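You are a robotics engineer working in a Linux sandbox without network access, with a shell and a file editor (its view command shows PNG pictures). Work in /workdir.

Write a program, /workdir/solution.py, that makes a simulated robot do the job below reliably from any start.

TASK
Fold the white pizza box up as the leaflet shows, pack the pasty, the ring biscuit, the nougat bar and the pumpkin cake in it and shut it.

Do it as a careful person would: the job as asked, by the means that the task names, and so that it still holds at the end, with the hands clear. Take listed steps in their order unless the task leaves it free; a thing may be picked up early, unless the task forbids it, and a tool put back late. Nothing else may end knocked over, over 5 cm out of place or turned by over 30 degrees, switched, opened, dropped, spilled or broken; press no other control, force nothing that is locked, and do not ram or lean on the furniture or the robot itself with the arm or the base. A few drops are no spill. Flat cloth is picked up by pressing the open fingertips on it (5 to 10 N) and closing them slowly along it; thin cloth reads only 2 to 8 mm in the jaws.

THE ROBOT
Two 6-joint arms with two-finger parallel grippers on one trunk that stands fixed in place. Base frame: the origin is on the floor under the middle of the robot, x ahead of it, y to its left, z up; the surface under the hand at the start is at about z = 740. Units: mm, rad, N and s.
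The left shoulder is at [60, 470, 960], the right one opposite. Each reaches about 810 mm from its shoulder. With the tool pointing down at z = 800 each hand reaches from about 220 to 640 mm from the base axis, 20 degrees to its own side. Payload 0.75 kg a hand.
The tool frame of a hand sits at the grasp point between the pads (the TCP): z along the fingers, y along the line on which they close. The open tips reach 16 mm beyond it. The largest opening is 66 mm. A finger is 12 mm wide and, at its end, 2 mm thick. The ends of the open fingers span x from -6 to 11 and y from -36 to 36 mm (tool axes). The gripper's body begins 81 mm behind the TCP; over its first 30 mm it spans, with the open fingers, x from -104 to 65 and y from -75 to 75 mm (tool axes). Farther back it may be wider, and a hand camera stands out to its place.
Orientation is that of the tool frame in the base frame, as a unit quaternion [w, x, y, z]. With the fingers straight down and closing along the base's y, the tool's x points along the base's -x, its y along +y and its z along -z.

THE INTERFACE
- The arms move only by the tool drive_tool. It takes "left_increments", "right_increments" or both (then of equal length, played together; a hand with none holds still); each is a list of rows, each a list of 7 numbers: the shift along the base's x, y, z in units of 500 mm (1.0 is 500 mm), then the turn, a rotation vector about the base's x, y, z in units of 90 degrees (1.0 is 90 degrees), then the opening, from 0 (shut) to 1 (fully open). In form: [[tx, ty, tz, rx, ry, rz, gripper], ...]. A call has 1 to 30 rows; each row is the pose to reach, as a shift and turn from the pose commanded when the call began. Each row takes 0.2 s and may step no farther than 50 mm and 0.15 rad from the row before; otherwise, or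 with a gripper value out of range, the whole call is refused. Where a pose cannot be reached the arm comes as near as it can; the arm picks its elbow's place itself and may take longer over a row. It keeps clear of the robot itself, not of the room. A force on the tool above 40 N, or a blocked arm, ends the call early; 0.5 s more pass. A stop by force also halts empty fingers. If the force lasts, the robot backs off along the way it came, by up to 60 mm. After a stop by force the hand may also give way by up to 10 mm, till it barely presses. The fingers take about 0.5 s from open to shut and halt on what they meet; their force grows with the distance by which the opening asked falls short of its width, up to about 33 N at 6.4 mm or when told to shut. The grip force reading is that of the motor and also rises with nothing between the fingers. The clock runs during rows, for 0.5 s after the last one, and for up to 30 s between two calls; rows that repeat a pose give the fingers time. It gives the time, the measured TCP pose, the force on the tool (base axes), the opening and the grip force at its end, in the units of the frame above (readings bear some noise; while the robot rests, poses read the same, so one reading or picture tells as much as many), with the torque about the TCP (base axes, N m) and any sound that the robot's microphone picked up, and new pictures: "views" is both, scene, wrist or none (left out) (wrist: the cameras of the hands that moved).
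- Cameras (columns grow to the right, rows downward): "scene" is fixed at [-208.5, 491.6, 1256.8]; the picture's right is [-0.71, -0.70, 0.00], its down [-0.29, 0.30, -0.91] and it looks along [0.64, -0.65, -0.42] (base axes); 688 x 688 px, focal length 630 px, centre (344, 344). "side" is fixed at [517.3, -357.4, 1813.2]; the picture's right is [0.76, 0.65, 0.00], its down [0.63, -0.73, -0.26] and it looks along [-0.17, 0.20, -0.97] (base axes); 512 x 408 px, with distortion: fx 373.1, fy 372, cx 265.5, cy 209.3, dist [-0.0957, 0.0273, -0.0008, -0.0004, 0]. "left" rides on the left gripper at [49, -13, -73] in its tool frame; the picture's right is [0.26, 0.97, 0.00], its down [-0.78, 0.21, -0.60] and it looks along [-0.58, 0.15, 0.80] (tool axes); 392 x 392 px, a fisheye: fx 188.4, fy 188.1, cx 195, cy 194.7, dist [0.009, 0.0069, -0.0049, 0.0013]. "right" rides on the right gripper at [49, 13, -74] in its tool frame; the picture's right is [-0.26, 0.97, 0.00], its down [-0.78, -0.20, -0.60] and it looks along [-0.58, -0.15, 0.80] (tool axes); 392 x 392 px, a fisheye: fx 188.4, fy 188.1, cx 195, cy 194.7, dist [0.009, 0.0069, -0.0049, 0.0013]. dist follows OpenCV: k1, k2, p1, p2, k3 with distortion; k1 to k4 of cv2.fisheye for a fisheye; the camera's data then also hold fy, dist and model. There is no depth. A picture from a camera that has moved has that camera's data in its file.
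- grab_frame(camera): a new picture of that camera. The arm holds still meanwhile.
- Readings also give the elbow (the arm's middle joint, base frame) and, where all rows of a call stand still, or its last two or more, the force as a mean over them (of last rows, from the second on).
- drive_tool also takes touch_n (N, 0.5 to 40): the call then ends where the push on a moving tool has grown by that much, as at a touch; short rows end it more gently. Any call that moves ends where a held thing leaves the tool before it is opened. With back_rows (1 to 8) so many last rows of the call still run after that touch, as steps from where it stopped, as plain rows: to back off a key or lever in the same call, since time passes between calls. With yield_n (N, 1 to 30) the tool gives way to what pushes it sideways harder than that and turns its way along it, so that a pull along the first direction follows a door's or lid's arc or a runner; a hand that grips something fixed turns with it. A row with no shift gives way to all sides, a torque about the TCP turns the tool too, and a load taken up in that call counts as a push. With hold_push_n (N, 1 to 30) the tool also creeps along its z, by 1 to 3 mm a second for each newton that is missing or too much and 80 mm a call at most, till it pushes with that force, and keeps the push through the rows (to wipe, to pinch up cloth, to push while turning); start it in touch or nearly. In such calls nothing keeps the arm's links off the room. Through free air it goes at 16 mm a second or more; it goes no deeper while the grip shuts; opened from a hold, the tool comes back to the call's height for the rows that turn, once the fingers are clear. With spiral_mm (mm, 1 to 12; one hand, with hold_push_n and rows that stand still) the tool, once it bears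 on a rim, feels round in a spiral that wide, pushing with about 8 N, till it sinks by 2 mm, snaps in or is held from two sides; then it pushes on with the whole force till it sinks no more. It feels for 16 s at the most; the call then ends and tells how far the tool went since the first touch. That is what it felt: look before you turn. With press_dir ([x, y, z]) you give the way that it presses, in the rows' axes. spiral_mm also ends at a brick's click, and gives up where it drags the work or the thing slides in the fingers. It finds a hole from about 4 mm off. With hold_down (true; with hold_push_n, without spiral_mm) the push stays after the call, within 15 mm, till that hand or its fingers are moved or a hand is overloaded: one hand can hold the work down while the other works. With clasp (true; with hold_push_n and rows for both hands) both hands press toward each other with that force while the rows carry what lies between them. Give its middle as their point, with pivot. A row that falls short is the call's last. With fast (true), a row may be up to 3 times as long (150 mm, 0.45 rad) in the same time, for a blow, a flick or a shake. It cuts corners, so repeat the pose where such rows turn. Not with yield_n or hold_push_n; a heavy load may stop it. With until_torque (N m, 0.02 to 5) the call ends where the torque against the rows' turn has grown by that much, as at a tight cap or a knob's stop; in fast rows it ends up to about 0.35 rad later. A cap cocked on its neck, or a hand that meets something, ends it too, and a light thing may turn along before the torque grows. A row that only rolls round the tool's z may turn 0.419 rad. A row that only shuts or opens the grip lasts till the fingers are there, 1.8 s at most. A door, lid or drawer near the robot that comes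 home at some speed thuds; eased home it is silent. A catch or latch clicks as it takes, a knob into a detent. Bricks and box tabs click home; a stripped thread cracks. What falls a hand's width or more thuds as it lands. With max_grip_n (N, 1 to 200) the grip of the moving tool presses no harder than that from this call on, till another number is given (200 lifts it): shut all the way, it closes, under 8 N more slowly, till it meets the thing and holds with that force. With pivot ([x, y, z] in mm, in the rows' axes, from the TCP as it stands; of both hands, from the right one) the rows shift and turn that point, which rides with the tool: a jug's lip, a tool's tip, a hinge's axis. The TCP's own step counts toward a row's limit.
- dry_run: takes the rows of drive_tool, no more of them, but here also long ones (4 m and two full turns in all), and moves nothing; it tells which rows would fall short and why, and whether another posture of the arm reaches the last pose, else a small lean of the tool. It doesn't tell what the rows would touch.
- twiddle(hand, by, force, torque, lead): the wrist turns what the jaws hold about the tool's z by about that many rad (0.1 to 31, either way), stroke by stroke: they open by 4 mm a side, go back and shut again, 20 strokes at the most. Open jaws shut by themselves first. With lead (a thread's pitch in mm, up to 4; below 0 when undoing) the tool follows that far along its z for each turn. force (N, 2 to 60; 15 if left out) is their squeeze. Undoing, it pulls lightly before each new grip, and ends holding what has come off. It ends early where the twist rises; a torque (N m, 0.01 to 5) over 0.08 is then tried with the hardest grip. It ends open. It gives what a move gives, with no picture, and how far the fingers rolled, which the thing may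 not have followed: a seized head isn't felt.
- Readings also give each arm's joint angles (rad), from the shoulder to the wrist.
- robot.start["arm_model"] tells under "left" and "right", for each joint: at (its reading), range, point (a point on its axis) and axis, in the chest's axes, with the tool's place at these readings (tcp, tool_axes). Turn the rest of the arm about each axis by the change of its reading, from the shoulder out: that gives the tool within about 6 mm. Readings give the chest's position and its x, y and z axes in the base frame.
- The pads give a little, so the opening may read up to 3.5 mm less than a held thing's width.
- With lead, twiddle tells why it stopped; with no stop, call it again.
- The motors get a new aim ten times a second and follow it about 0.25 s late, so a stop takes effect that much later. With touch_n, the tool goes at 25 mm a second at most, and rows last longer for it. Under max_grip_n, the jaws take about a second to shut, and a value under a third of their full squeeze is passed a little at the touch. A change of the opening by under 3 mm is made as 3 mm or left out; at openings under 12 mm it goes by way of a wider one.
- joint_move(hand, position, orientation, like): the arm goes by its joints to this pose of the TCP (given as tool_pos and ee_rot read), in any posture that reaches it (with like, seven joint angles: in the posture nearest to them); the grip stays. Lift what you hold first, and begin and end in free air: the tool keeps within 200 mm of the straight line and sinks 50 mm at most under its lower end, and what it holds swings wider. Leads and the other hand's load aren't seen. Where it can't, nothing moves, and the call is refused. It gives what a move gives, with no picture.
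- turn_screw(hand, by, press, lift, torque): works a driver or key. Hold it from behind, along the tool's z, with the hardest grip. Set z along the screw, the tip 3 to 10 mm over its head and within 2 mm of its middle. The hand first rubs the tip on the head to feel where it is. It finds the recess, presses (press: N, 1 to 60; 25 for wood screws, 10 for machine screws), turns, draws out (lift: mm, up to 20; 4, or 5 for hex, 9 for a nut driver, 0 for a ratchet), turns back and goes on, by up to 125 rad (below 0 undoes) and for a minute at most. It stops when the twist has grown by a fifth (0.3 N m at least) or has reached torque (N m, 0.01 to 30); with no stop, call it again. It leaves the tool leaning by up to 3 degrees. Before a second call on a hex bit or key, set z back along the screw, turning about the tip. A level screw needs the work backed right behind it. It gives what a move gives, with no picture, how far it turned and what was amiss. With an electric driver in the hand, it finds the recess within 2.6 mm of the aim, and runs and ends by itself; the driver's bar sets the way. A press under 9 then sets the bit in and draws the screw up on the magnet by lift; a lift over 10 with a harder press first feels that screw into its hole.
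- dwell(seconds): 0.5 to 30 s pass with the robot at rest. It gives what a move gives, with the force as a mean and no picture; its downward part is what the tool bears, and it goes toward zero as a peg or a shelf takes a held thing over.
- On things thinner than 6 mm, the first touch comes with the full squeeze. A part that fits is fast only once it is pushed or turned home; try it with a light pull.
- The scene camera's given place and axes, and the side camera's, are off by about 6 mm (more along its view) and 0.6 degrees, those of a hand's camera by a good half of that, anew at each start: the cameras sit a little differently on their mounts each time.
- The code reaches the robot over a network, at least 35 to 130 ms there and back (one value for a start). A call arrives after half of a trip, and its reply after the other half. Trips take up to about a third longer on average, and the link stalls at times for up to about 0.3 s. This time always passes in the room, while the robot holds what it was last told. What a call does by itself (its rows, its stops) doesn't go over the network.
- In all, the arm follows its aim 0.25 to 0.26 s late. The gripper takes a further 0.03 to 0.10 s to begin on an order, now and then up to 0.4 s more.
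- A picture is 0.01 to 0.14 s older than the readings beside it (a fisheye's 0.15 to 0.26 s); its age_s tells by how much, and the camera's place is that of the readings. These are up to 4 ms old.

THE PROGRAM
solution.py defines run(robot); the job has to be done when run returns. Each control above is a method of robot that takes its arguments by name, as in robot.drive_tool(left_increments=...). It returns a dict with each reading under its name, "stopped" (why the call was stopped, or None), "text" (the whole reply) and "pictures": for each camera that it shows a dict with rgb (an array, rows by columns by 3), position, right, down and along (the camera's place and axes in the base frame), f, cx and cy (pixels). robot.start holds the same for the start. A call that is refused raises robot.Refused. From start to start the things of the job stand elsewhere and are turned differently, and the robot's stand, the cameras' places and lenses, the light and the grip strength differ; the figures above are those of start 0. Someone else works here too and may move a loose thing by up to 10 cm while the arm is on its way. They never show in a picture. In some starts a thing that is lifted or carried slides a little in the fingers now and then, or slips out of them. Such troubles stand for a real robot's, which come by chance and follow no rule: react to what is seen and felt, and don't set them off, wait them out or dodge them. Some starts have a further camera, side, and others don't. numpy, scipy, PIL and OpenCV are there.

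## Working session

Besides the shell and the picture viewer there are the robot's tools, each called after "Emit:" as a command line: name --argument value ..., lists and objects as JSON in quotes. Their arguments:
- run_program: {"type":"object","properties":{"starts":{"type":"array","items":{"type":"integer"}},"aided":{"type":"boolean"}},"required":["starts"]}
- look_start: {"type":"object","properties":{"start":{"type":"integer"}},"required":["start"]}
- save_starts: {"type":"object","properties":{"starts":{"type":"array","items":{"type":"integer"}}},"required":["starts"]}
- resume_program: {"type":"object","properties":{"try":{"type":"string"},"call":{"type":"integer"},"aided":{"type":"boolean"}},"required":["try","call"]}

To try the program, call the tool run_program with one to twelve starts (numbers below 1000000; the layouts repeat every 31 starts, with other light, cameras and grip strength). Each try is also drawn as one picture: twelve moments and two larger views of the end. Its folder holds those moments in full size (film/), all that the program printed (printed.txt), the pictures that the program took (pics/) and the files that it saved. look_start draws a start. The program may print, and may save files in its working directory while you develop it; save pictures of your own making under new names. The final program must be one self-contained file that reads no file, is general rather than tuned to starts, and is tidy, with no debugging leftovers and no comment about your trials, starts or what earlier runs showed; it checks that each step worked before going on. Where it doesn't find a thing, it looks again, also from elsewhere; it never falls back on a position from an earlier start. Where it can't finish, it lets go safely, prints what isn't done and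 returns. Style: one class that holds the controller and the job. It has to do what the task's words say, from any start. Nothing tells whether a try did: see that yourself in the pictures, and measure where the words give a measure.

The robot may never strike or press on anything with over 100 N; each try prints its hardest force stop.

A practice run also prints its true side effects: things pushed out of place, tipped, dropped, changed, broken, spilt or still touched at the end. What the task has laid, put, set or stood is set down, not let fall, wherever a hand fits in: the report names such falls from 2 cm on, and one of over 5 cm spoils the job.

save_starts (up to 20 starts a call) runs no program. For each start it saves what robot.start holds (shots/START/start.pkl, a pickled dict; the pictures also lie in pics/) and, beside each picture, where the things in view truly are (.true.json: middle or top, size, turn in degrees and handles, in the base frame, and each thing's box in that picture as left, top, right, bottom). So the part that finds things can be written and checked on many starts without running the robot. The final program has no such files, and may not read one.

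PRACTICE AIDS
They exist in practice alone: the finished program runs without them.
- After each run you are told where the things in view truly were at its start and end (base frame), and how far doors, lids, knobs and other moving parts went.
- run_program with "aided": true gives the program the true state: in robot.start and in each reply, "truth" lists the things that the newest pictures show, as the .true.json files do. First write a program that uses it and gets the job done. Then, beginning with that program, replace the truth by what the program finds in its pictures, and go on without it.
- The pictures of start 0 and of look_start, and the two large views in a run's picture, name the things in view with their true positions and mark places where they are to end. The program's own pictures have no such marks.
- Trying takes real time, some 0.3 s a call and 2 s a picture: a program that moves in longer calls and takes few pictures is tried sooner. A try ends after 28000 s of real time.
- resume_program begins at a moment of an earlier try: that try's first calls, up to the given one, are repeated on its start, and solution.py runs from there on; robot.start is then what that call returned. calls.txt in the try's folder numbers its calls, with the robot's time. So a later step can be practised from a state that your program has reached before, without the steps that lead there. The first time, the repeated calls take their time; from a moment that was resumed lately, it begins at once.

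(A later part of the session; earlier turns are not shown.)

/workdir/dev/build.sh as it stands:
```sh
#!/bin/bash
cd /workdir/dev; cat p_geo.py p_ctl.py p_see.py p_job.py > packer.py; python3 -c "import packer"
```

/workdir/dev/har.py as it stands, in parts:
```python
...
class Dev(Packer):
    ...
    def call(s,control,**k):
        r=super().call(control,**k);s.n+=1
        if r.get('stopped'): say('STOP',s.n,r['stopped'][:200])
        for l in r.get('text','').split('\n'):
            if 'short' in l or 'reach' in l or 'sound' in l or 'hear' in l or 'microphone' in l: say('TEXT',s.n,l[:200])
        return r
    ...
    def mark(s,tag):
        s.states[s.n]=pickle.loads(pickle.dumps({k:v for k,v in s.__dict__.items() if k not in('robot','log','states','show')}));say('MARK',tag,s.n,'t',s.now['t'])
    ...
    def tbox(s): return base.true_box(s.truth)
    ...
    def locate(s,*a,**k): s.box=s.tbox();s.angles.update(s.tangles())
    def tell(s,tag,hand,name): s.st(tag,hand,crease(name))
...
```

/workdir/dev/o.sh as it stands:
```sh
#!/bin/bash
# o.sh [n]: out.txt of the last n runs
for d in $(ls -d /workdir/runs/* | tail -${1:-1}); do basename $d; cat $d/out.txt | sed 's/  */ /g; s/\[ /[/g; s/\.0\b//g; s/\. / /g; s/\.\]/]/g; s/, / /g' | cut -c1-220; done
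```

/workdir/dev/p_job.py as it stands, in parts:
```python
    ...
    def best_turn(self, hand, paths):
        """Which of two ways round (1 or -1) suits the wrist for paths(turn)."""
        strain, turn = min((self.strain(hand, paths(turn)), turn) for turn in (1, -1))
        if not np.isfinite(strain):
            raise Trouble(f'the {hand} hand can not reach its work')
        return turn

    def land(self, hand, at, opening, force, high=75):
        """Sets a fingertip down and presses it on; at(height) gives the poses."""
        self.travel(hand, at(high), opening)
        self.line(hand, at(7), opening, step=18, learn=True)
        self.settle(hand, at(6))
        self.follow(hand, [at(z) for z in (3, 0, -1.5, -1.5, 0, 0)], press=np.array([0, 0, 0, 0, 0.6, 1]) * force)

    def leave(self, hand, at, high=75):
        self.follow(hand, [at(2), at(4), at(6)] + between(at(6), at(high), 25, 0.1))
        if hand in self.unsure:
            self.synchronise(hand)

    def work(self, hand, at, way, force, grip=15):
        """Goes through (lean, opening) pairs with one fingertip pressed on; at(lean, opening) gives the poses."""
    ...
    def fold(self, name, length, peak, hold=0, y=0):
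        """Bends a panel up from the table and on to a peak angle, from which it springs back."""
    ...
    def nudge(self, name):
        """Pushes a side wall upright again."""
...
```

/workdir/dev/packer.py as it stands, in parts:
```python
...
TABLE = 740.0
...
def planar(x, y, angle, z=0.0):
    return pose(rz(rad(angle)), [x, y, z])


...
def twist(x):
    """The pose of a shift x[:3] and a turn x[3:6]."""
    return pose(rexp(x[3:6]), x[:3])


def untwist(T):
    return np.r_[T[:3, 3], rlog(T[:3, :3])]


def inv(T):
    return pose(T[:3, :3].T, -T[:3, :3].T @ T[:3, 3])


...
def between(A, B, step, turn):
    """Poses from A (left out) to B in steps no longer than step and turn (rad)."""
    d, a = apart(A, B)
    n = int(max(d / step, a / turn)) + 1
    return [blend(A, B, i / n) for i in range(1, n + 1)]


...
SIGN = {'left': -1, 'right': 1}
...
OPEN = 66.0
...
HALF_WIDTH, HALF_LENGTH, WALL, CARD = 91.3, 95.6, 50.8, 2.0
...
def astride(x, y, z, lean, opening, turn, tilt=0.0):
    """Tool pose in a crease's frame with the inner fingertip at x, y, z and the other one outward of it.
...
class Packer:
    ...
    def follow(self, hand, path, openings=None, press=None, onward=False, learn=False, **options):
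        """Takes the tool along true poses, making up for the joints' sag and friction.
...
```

View /workdir/dev/m1.png

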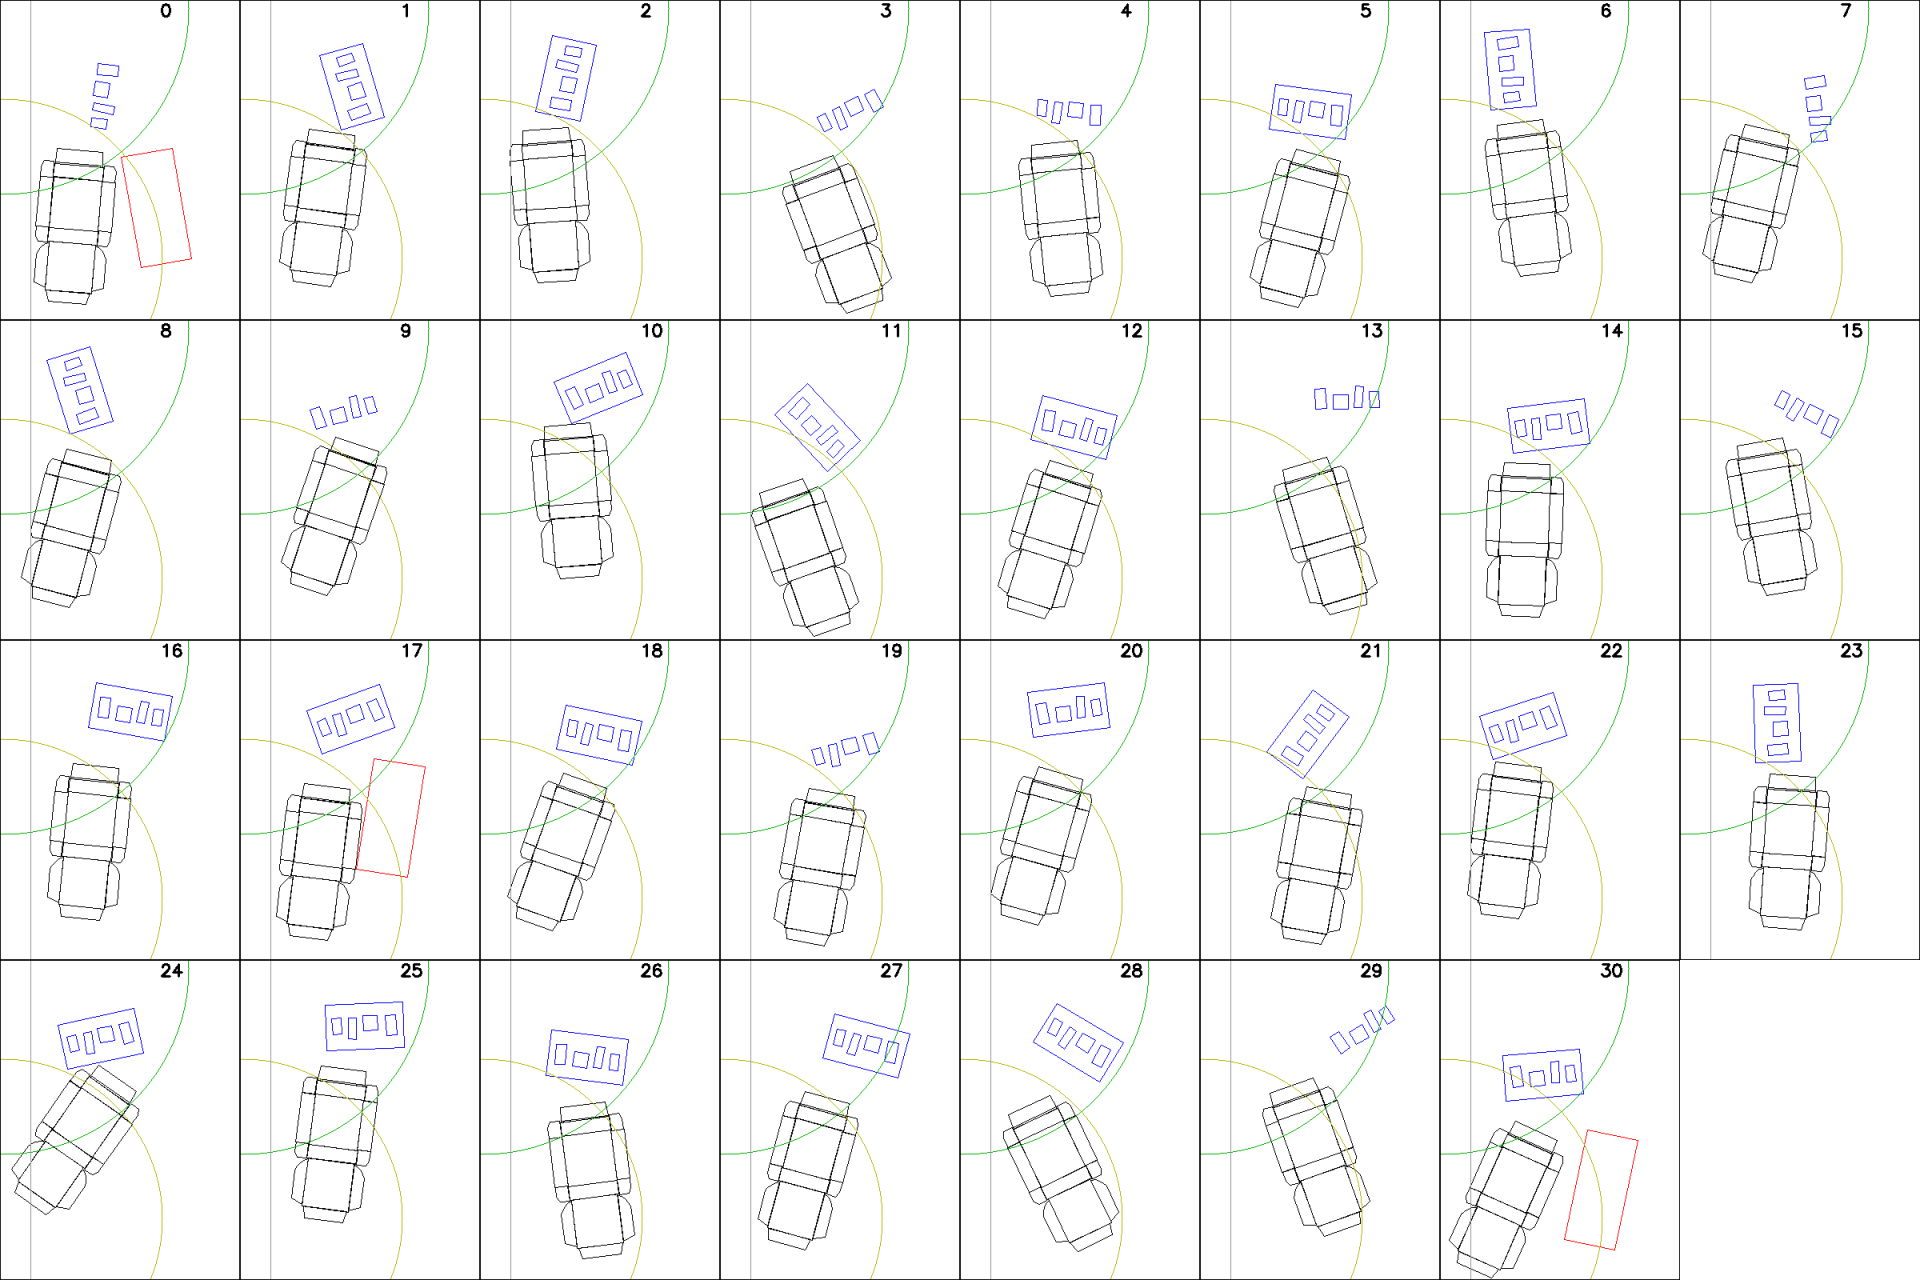

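```bash
cd /workdir; cat >> dev/p_job.py <<'E'

    def drag(self, target):
        """Slides the box to a place on the table with both fingertips pressed on its base."""
        hand = 'right'

        def at(box, turn, z=0):
            return box @ planar(0, -35, 90) @ astride(-30, 0, CARD + z, 0, 60, turn)

        boxes = between(self.box, target, 14, 0.04) + [target]
        turn = self.best_turn(hand, lambda turn: [at(box, turn) for box in [self.box] + boxes])
        self.land(hand, lambda z: at(self.box, turn, z), 60, 12)
        self.follow(hand, [at(box, turn) for box in boxes], press=12)
        self.leave(hand, lambda z: at(target, turn, z))
        self.box = target

    def fold_ear(self, name):
        """Swings an ear in with one fingertip, turning about the other, which is pressed on the wall beside it."""
        hand, su, sv = 'right', 1 if 'left' in name else -1, 1 if 'front' in name else -1
        way = np.array([(-5, 66), (-20, 48), (-12, 24), (30, 14), (70, 22), (74, 45), (72, 64)])
        self.locate(hand)

        def at(swing, opening, z=0, turn=None):
            frame = planar(su * (37.3 + 0.25 * max(z - 6, 0)), sv * 132.8, 90 - su * (90 + sv * swing))
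            return self.box @ frame @ astride(0, 0, CARD + z, 3.5, opening, turn or chosen)

        chosen = self.best_turn(hand, lambda turn: [at(*step, turn=turn) for step in way])
        self.land(hand, lambda z: at(*way[0], z), OPEN, 16)
        self.tell('ear down', hand, 'front wall')
        self.work(hand, at, way, 16, grip=20)
        self.call('dwell', seconds=4)
        self.tell('ear peak', hand, 'front wall')
        self.work(hand, at, [way[-1], (60, 12)], 16, grip=20)
        self.leave(hand, lambda z: at(60, 12, z))
E
bash dev/build.sh; cat > solution.py <<'E'
import sys; sys.path.insert(0,'/workdir/dev')
from har import *
@main
def run(robot):
    c=Dev(robot,('036_start1',48));h='right';c.show=('Lf','Rf','Lb','Rb','Ls','Rs')
    G=c.tbox()@inv(c.box)
    for k in SIGN: c.errors[k][6:12]=untwist(G@twist(c.errors[k][6:12]))
    c.locate();c.drag(planar(400,-215,0,TABLE));c.mark('moved')
    c.fold('left side',WALL,153,6);c.mark('L');c.fold('right side',WALL,158,6);c.mark('R')
    for n in('left front ear','right front ear','left back ear','right back ear'): c.fold_ear(n);c.tell('ear',h,'front wall')
    c.mark('ears');c.nudge('left side');c.nudge('right side');c.tell('end',h,'front wall');c.mark('nudged')
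E
```

```text
(no output)
```

Emit:
resume_program --try "036_start1" --call 48 --aided true

```text
start 1: the program ran to its end; ended at 416 s after 124 calls; force stops 0; side effects: none; picture: runs/063_start1/film.png
truly, at the start (base frame, mm): white pizza box middle [369.0, -197.0, 741.0], turned 172.0 degrees; pasty middle [497.0, 80.0, 754.0], turned -160.0 degrees; white pizza box inside top [369.0, -199.0, 742.0], turned 172.0 degrees; ring biscuit middle [487.0, 157.0, 753.0], turned -164.0 degrees; nougat bar middle [452.0, 218.0, 753.0], turned -167.0 degrees; pumpkin cake middle [446.0, 276.0, 754.0], turned -162.0 degrees; white pizza box front wall middle [385.0, -77.0, 741.0], turned to -0.0 degrees (shut 90.0, open 0.0); white pizza box wall top middle [389.0, -49.0, 741.0], turned to -0.0 degrees (shut 90.0, open 0.0); white pizza box right front ear middle [270.0, -61.0, 741.0], turned to -0.0 degrees (shut 90.0, open 0.0); white pizza box inner wall middle [393.0, -22.0, 741.0], turned to 0.0 degrees (shut 90.0, open 0.0); baking sheet middle [470.0, 175.0, 744.0], turned -164.0 degrees; white pizza box right side middle [253.0, -181.0, 741.0], turned to 0.0 degrees (shut 90.0, open 0.0); white pizza box left front ear middle [501.0, -92.0, 741.0], turned to -0.0 degrees (shut 90.0, open 0.0); white pizza box left side middle [484.0, -213.0, 741.0], turned to 0.0 degrees (shut 90.0, open 0.0); white pizza box back wall middle [352.0, -317.0, 741.0], turned to -0.0 degrees (shut 90.0, open 0.0); white pizza box right back ear middle [237.0, -301.0, 741.0], turned to 0.0 degrees (shut 90.0, open 0.0)
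truly, at the end (base frame, mm): white pizza box middle [331.0, -235.0, 741.0], turned 167.0 degrees; pasty middle [497.0, 80.0, 754.0], turned -160.0 degrees; white pizza box inside top [331.0, -236.0, 743.0], turned 167.0 degrees; ring biscuit middle [487.0, 157.0, 753.0], turned -164.0 degrees; nougat bar middle [452.0, 218.0, 753.0], turned -167.0 degrees; pumpkin cake middle [446.0, 276.0, 754.0], turned -162.0 degrees; white pizza box right back ear middle [202.0, -327.0, 765.0], turned to -25.6 degrees (shut 90.0, open 0.0); white pizza box back wall middle [305.0, -353.0, 741.0], turned to -0.0 degrees (shut 90.0, open 0.0); white pizza box right lid wing middle [174.0, -447.0, 741.0], turned to 0.0 degrees (shut 90.0, open 0.0); white pizza box right side middle [239.0, -214.0, 766.0], turned to 83.0 degrees (shut 90.0, open 0.0); white pizza box lid middle [279.0, -467.0, 741.0], turned to 0.0 degrees (shut 90.0, open 0.0); white pizza box left back ear middle [408.0, -374.0, 764.0], turned to -19.0 degrees (shut 90.0, open 0.0); white pizza box left side middle [425.0, -256.0, 766.0], turned to 77.6 degrees (shut 90.0, open 0.0); white pizza box left lid wing middle [383.0, -494.0, 741.0], turned to 0.0 degrees (shut 90.0, open 0.0); white pizza box lid flap middle [255.0, -576.0, 741.0], turned to 0.0 degrees (shut 90.0, open 0.0); white pizza box right front ear middle [249.0, -97.0, 764.0], turned to -33.3 degrees (shut 90.0, open 0.0)
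truly, parts that move: white pizza box front wall turns from 90 (shut) to 0 (open) degrees: -0 at the start, -7.4 to 0.8 on the way, -0 at the end; white pizza box wall top turns from 90 (shut) to 0 (open) degrees: -0 at the start, -0.3 to 5.9 on the way, 0.3 at the end; white pizza box right front ear turns from 90 (shut) to 0 (open) degrees: -0 at the start, -62.8 to -0 on the way, -33.3 at the end; white pizza box inner wall turns from 90 (shut) to 0 (open) degrees: 0 at the start, 0 to 0.3 on the way, 0.3 at the end; white pizza box right side turns from 90 (shut) to 0 (open) degrees: 0 at the start, 0 to 157 on the way, 83 at the end; white pizza box left front ear turns from 90 (shut) to 0 (open) degrees: -0 at the start, -47.8 to 137.1 on the way, 78.9 at the end; white pizza box left side turns from 90 (shut) to 0 (open) degrees: 0 at the start, 0 to 152.8 on the way, 77.6 at the end; white pizza box back wall turns from 90 (shut) to 0 (open) degrees: -0 at the start, -0.2 to 1.5 on the way, -0 at the end
```

```bash
cd /workdir; bash dev/o.sh
```

```text
063_start1
MARK moved 55 t 128.5
down 11.2 rest 0 [-10.2 6.4 2.9] [55.2 11.1 1 ] g 65.6 0 F [8 4 17] Ls0 Rs0 Lf0 Rf0 Lb0 Rb0 box [394 -208] -5
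close 62 [-10.4 6.3 2.8] [50.5 10.7 1.3] g 61.1 8.1 F [10 5 18] Ls1 Rs0 Lf0 Rf0 Lb0 Rb0 box [394 -208] -5
roll 12 60.8 [-10.6 6.1 3.2] [44 10 14.9] g 56 0.2 F [7 4 18] Ls0 Rs0 Lf0 Rf0 Lb0 Rb0 box [394 -208] -5
down 11.2 rest 0 [-10.2 0.9 2.8] [53.8 0.9 0.8] g 64 0.1 F [6 3 15] Ls0 Rs0 Lf0 Rf0 Lb0 Rb0 box [393 -208] -6
close 62 [-9.2 0.6 2.7] [51 0.4 0.8] g 60.2 8.1 F [9 3 19] Ls0 Rs0 Lf0 Rf0 Lb0 Rb0 box [392 -208] -6
roll 12 59.9 [-10 0.5 3 ] [47.8 0.5 15.7] g 59.2 7.6 F [8 6 15] Ls17 Rs0 Lf0 Rf0 Lb0 Rb0 box [392 -208] -6
roll 48 56.3 [-10.3 -0 3.3] [21.6 0.6 38.3] g 47.4 0 F [2 3 21] Ls17 Rs0 Lf0 Rf0 Lb0 Rb0 box [391 -208] -6
down 13.5 rest 17 [-12.1 0.9 2.9] [53.2 0.5 0.9] g 65.3 0.1 F [9 4 14] Ls17 Rs0 Lf0 Rf0 Lb0 Rb0 box [391 -209] -6
close 59.9 [-11.6 0.2 2.8] [47 -0.2 1.1] g 58.6 0.1 F [11 4 15] Ls18 Rs0 Lf0 Rf0 Lb0 Rb0 box [389 -209] -6
roll 48 50.9 [-12.9 0.5 3.8] [19.1 0.8 39.2] g 47.7 3.9 F [2 2 22] Ls81 Rs0 Lf0 Rf0 Lb0 Rb0 box [389 -210] -6
down 22.1 rest 38 [-21.1 0.6 2.6] [43.9 -0.1 0.7] g 65 0 F [10 5 16] Ls38 Rs0 Lf0 Rf0 Lb0 Rb0 box [380 -212] -5
swept 16.1 [-22.2 0.6 3.5] [-12.6 0.7 15 ] g 15 0 F [-0 0 25] Ls137 Rs0 Lf-3 Rf0 Lb-3 Rb0 box [381 -213] -5
down 45 rest 74 [-45.9 -0.7 2.6] [18.7 -0.9 0.4] g 64.6 0.1 F [9 5 14] Ls74 Rs0 Lf-1 Rf0 Lb-1 Rb0 box [379 -214] -5
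swept 22 [-47.4 -1.1 3 ] [-33.9 -1 19.3] g 21.1 0.1 F [0 4 24] Ls153 Rs0 Lf-48 Rf0 Lb-48 Rb0 box [379 -215] -5
STOP 95 stopped in row 1 (right hand): the held thing left the tool; the commanded pose is now the measured one
MARK L 98 t 225.4
down 11.2 rest 0 [-10.9 0.1 2.3] [55 0.3 0.2] g 65.9 0.3 F [1 2 13] Ls90 Rs0 Lf-24 Rf0 Lb-24 Rb0 box [379 -215] -5
close 62 [-10.2 -0.5 2.4] [49.9 -0.2 0.3] g 60.2 8.7 F [-1 2 21] Ls90 Rs0 Lf-24 Rf0 Lb-24 Rb0 box [378 -216] -5
roll 12 59.9 [-10.4 -0.6 2.7] [47.8 -0.2 15.1] g 59.5 7.5 F [-4 -2 23] Ls90 Rs17 Lf-24 Rf0 Lb-24 Rb0 box [378 -216] -5
roll 48 56.3 [-11.2 -0.4 3.5] [21.9 -0.8 40.1] g 49.3 0.1 F [1 0 18] Ls90 Rs3 Lf-24 Rf0 Lb-24 Rb0 box [377 -216] -5
down 11.3 rest 3 [-10.5 1.7 2.4] [55.3 1.9 0.1] g 65.9 1.8 F [5 6 13] Ls90 Rs3 Lf-24 Rf0 Lb-24 Rb0 box [377 -216] -5
close 61.6 [-10 1 2.4] [49.8 1.4 0.4] g 59.8 8.5 F [-1 0 22] Ls90 Rs3 Lf-24 Rf0 Lb-24 Rb0 box [376 -217] -5
roll 12 59.5 [-10.3 0.7 2.9] [47.3 1.1 15.4] g 58.9 8.2 F [-2 -1 25] Ls90 Rs20 Lf-24 Rf0 Lb-24 Rb0 box [376 -217] -5
roll 48 55.9 [-9.6 0.5 3.9] [25.6 0.3 43.3] g 52.8 3.6 F [-4 -3 23] Ls90 Rs62 Lf-24 Rf0 Lb-24 Rb0 box [376 -217] -5
down 16.9 rest 28 [-15.8 2.1 2.5] [49.2 2.5 0.1] g 65 1.2 F [2 4 14] Ls90 Rs28 Lf-24 Rf0 Lb-24 Rb0 box [376 -217] -5
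close 58.7 [-16 2 2.5] [41.5 2.4 0.4] g 57.6 3.1 F [-4 -4 23] Ls90 Rs28 Lf-24 Rf0 Lb-24 Rb0 box [375 -217] -5
roll 48 46.5 [-10.7 1.9 3.6] [15.5 1.4 33.3] g 39.7 0 F [-5 -3 22] Ls90 Rs93 Lf-24 Rf0 Lb-24 Rb0 box [376 -217] -5
down 28.4 rest 49 [-28.1 -0.1 2.6] [37.8 0.1 0.2] g 65.9 0.1 F [5 5 11] Ls90 Rs49 Lf-24 Rf0 Lb-24 Rb0 box [377 -217] -5
swept 18 [-28.8 -0.4 3.4] [-17.6 -0.5 17 ] g 17.6 0 F [-3 -2 24] Ls90 Rs139 Lf-24 Rf-6 Lb-24 Rb-6 box [375 -218] -5
down 45 rest 72 [-44.8 -1.8 2.5] [21 -1.9 0 ] g 65.9 0.8 F [4 6 11] Ls90 Rs72 Lf-24 Rf-0 Lb-24 Rb-0 box [376 -218] -5
swept 18.8 [-46.4 -2.6 3.6] [-35.4 -2.8 17 ] g 17.3 0.2 F [-1 -1 22] Ls90 Rs157 Lf-24 Rf-63 Lb-24 Rb-63 box [371 -220] -5
STOP 141 stopped in row 1 (right hand): the held thing left the tool; the commanded pose is now the measured one
MARK R 144 t 329.3
ear down [37.1 -48 2.6] [40.3 -113.4 6.3] g 65.6 0 F [3 3 11] Ls81 Rs92 Lf-12 Rf-33 Lb-24 Rb-33 box [365 -221] -2
ear peak [7.6 -88.2 6.1] [63.9 -58 2.6] g 64 1 F [2 4 10] Ls80 Rs92 Lf137 Rf-33 Lb-24 Rb-33 box [322 -228] -15
ear [61.3 -82.3 78.5] [70.2 -74.6 77.8] g 11.8 0.1 F [1 2 -1] Ls79 Rs92 Lf79 Rf-33 Lb-23 Rb-33 box [323 -231] -15
ear down [39 38.7 2.5] [46.1 103.7 6.6] g 65.6 0.4 F [5 8 12] Ls79 Rs83 Lf79 Rf-34 Lb-23 Rb-26 box [326 -234] -14
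ear peak [-24.1 60.4 6.5] [36.3 39.3 2.6] g 64 0.2 F [2 3 14] Ls79 Rs83 Lf79 Rf-33 Lb-23 Rb-26 box [327 -231] -14
ear [29.3 62 77.2] [39.3 55.8 76.4] g 11.8 0 F [1 1 -0] Ls79 Rs83 Lf79 Rf-33 Lb-23 Rb-25 box [326 -233] -14
ear down [-238.6 -92 6.3] [-230.8 -27.6 2.4] g 65 0.1 F [7 -0 14] Ls78 Rs83 Lf79 Rf-33 Lb-19 Rb-26 box [331 -233] -12
ear peak [-229.9 -26.9 2.6] [-169.7 -48.2 6.4] g 64 0.6 F [-3 -2 24] Ls78 Rs83 Lf79 Rf-33 Lb-19 Rb-26 box [330 -235] -12
ear [-228.3 -47 77.4] [-217.9 -53.3 78.2] g 12.2 0.1 F [-2 -1 -1] Ls78 Rs83 Lf79 Rf-33 Lb-19 Rb-26 box [331 -235] -13
STOP 171 stopped in row 15 (right hand): the arm was blocked (arm near the robot's body); the commanded pose is now the measured one
ar(n);c.tell('ear',h,'front wall')
 ~~~~~~~~~~^^^
 File "/workdir/dev/packer.py" line 869 in fold_ear
 self.land(hand lambda z: at(*way[0] z) OPEN 16)
 ~~~~~~~~~^^^^^^^^^^^^^^^^^^^^^^^^^^^^^^^^^^^^^^^^^^
 File "/workdir/dev/packer.py" line 737 in land
 self.travel(hand at(high) opening)
 ~~~~~~~~~~~^^^^^^^^^^^^^^^^^^^^^^^^^
 File "/workdir/dev/packer.py" line 607 in travel
 raise Trouble(f'the {hand} hand was held up on its way')
packer.Trouble: the right hand was held up on its way
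```

```bash
cd /workdir; ls; ls dev; wc -l dev/*.py
```

```text
dev
pics
runs
shots
solution.py
start0
__pycache__
base.py
build.sh
cam.py
ctl.py
exp.py
geo.py
har.py
id_004_start1.pkl
id_004_start4.pkl
kin.py
l1.png
lay.py
m1.png
m2.png
m3.png
mont.py
o.sh
ops.py
p_ctl.py
p_geo.py
p_job.py
p_see.py
packer.py
show.py
summ.py
t1.py
t2.py
t3.py
t4.py
t5.py
t6.py
t7.py
v.py
   158 dev/base.py
    17 dev/cam.py
   113 dev/ctl.py
   100 dev/exp.py
    27 dev/geo.py
    55 dev/har.py
    13 dev/kin.py
    21 dev/lay.py
    18 dev/mont.py
   106 dev/ops.py
   177 dev/p_ctl.py
   433 dev/p_geo.py
   151 dev/p_job.py
   114 dev/p_see.py
   875 dev/packer.py
    12 dev/show.py
    11 dev/summ.py
    21 dev/t1.py
    38 dev/t2.py
    14 dev/t3.py
    18 dev/t4.py
     9 dev/t5.py
    16 dev/t6.py
    17 dev/t7.py
    15 dev/v.py
  2549 total
```

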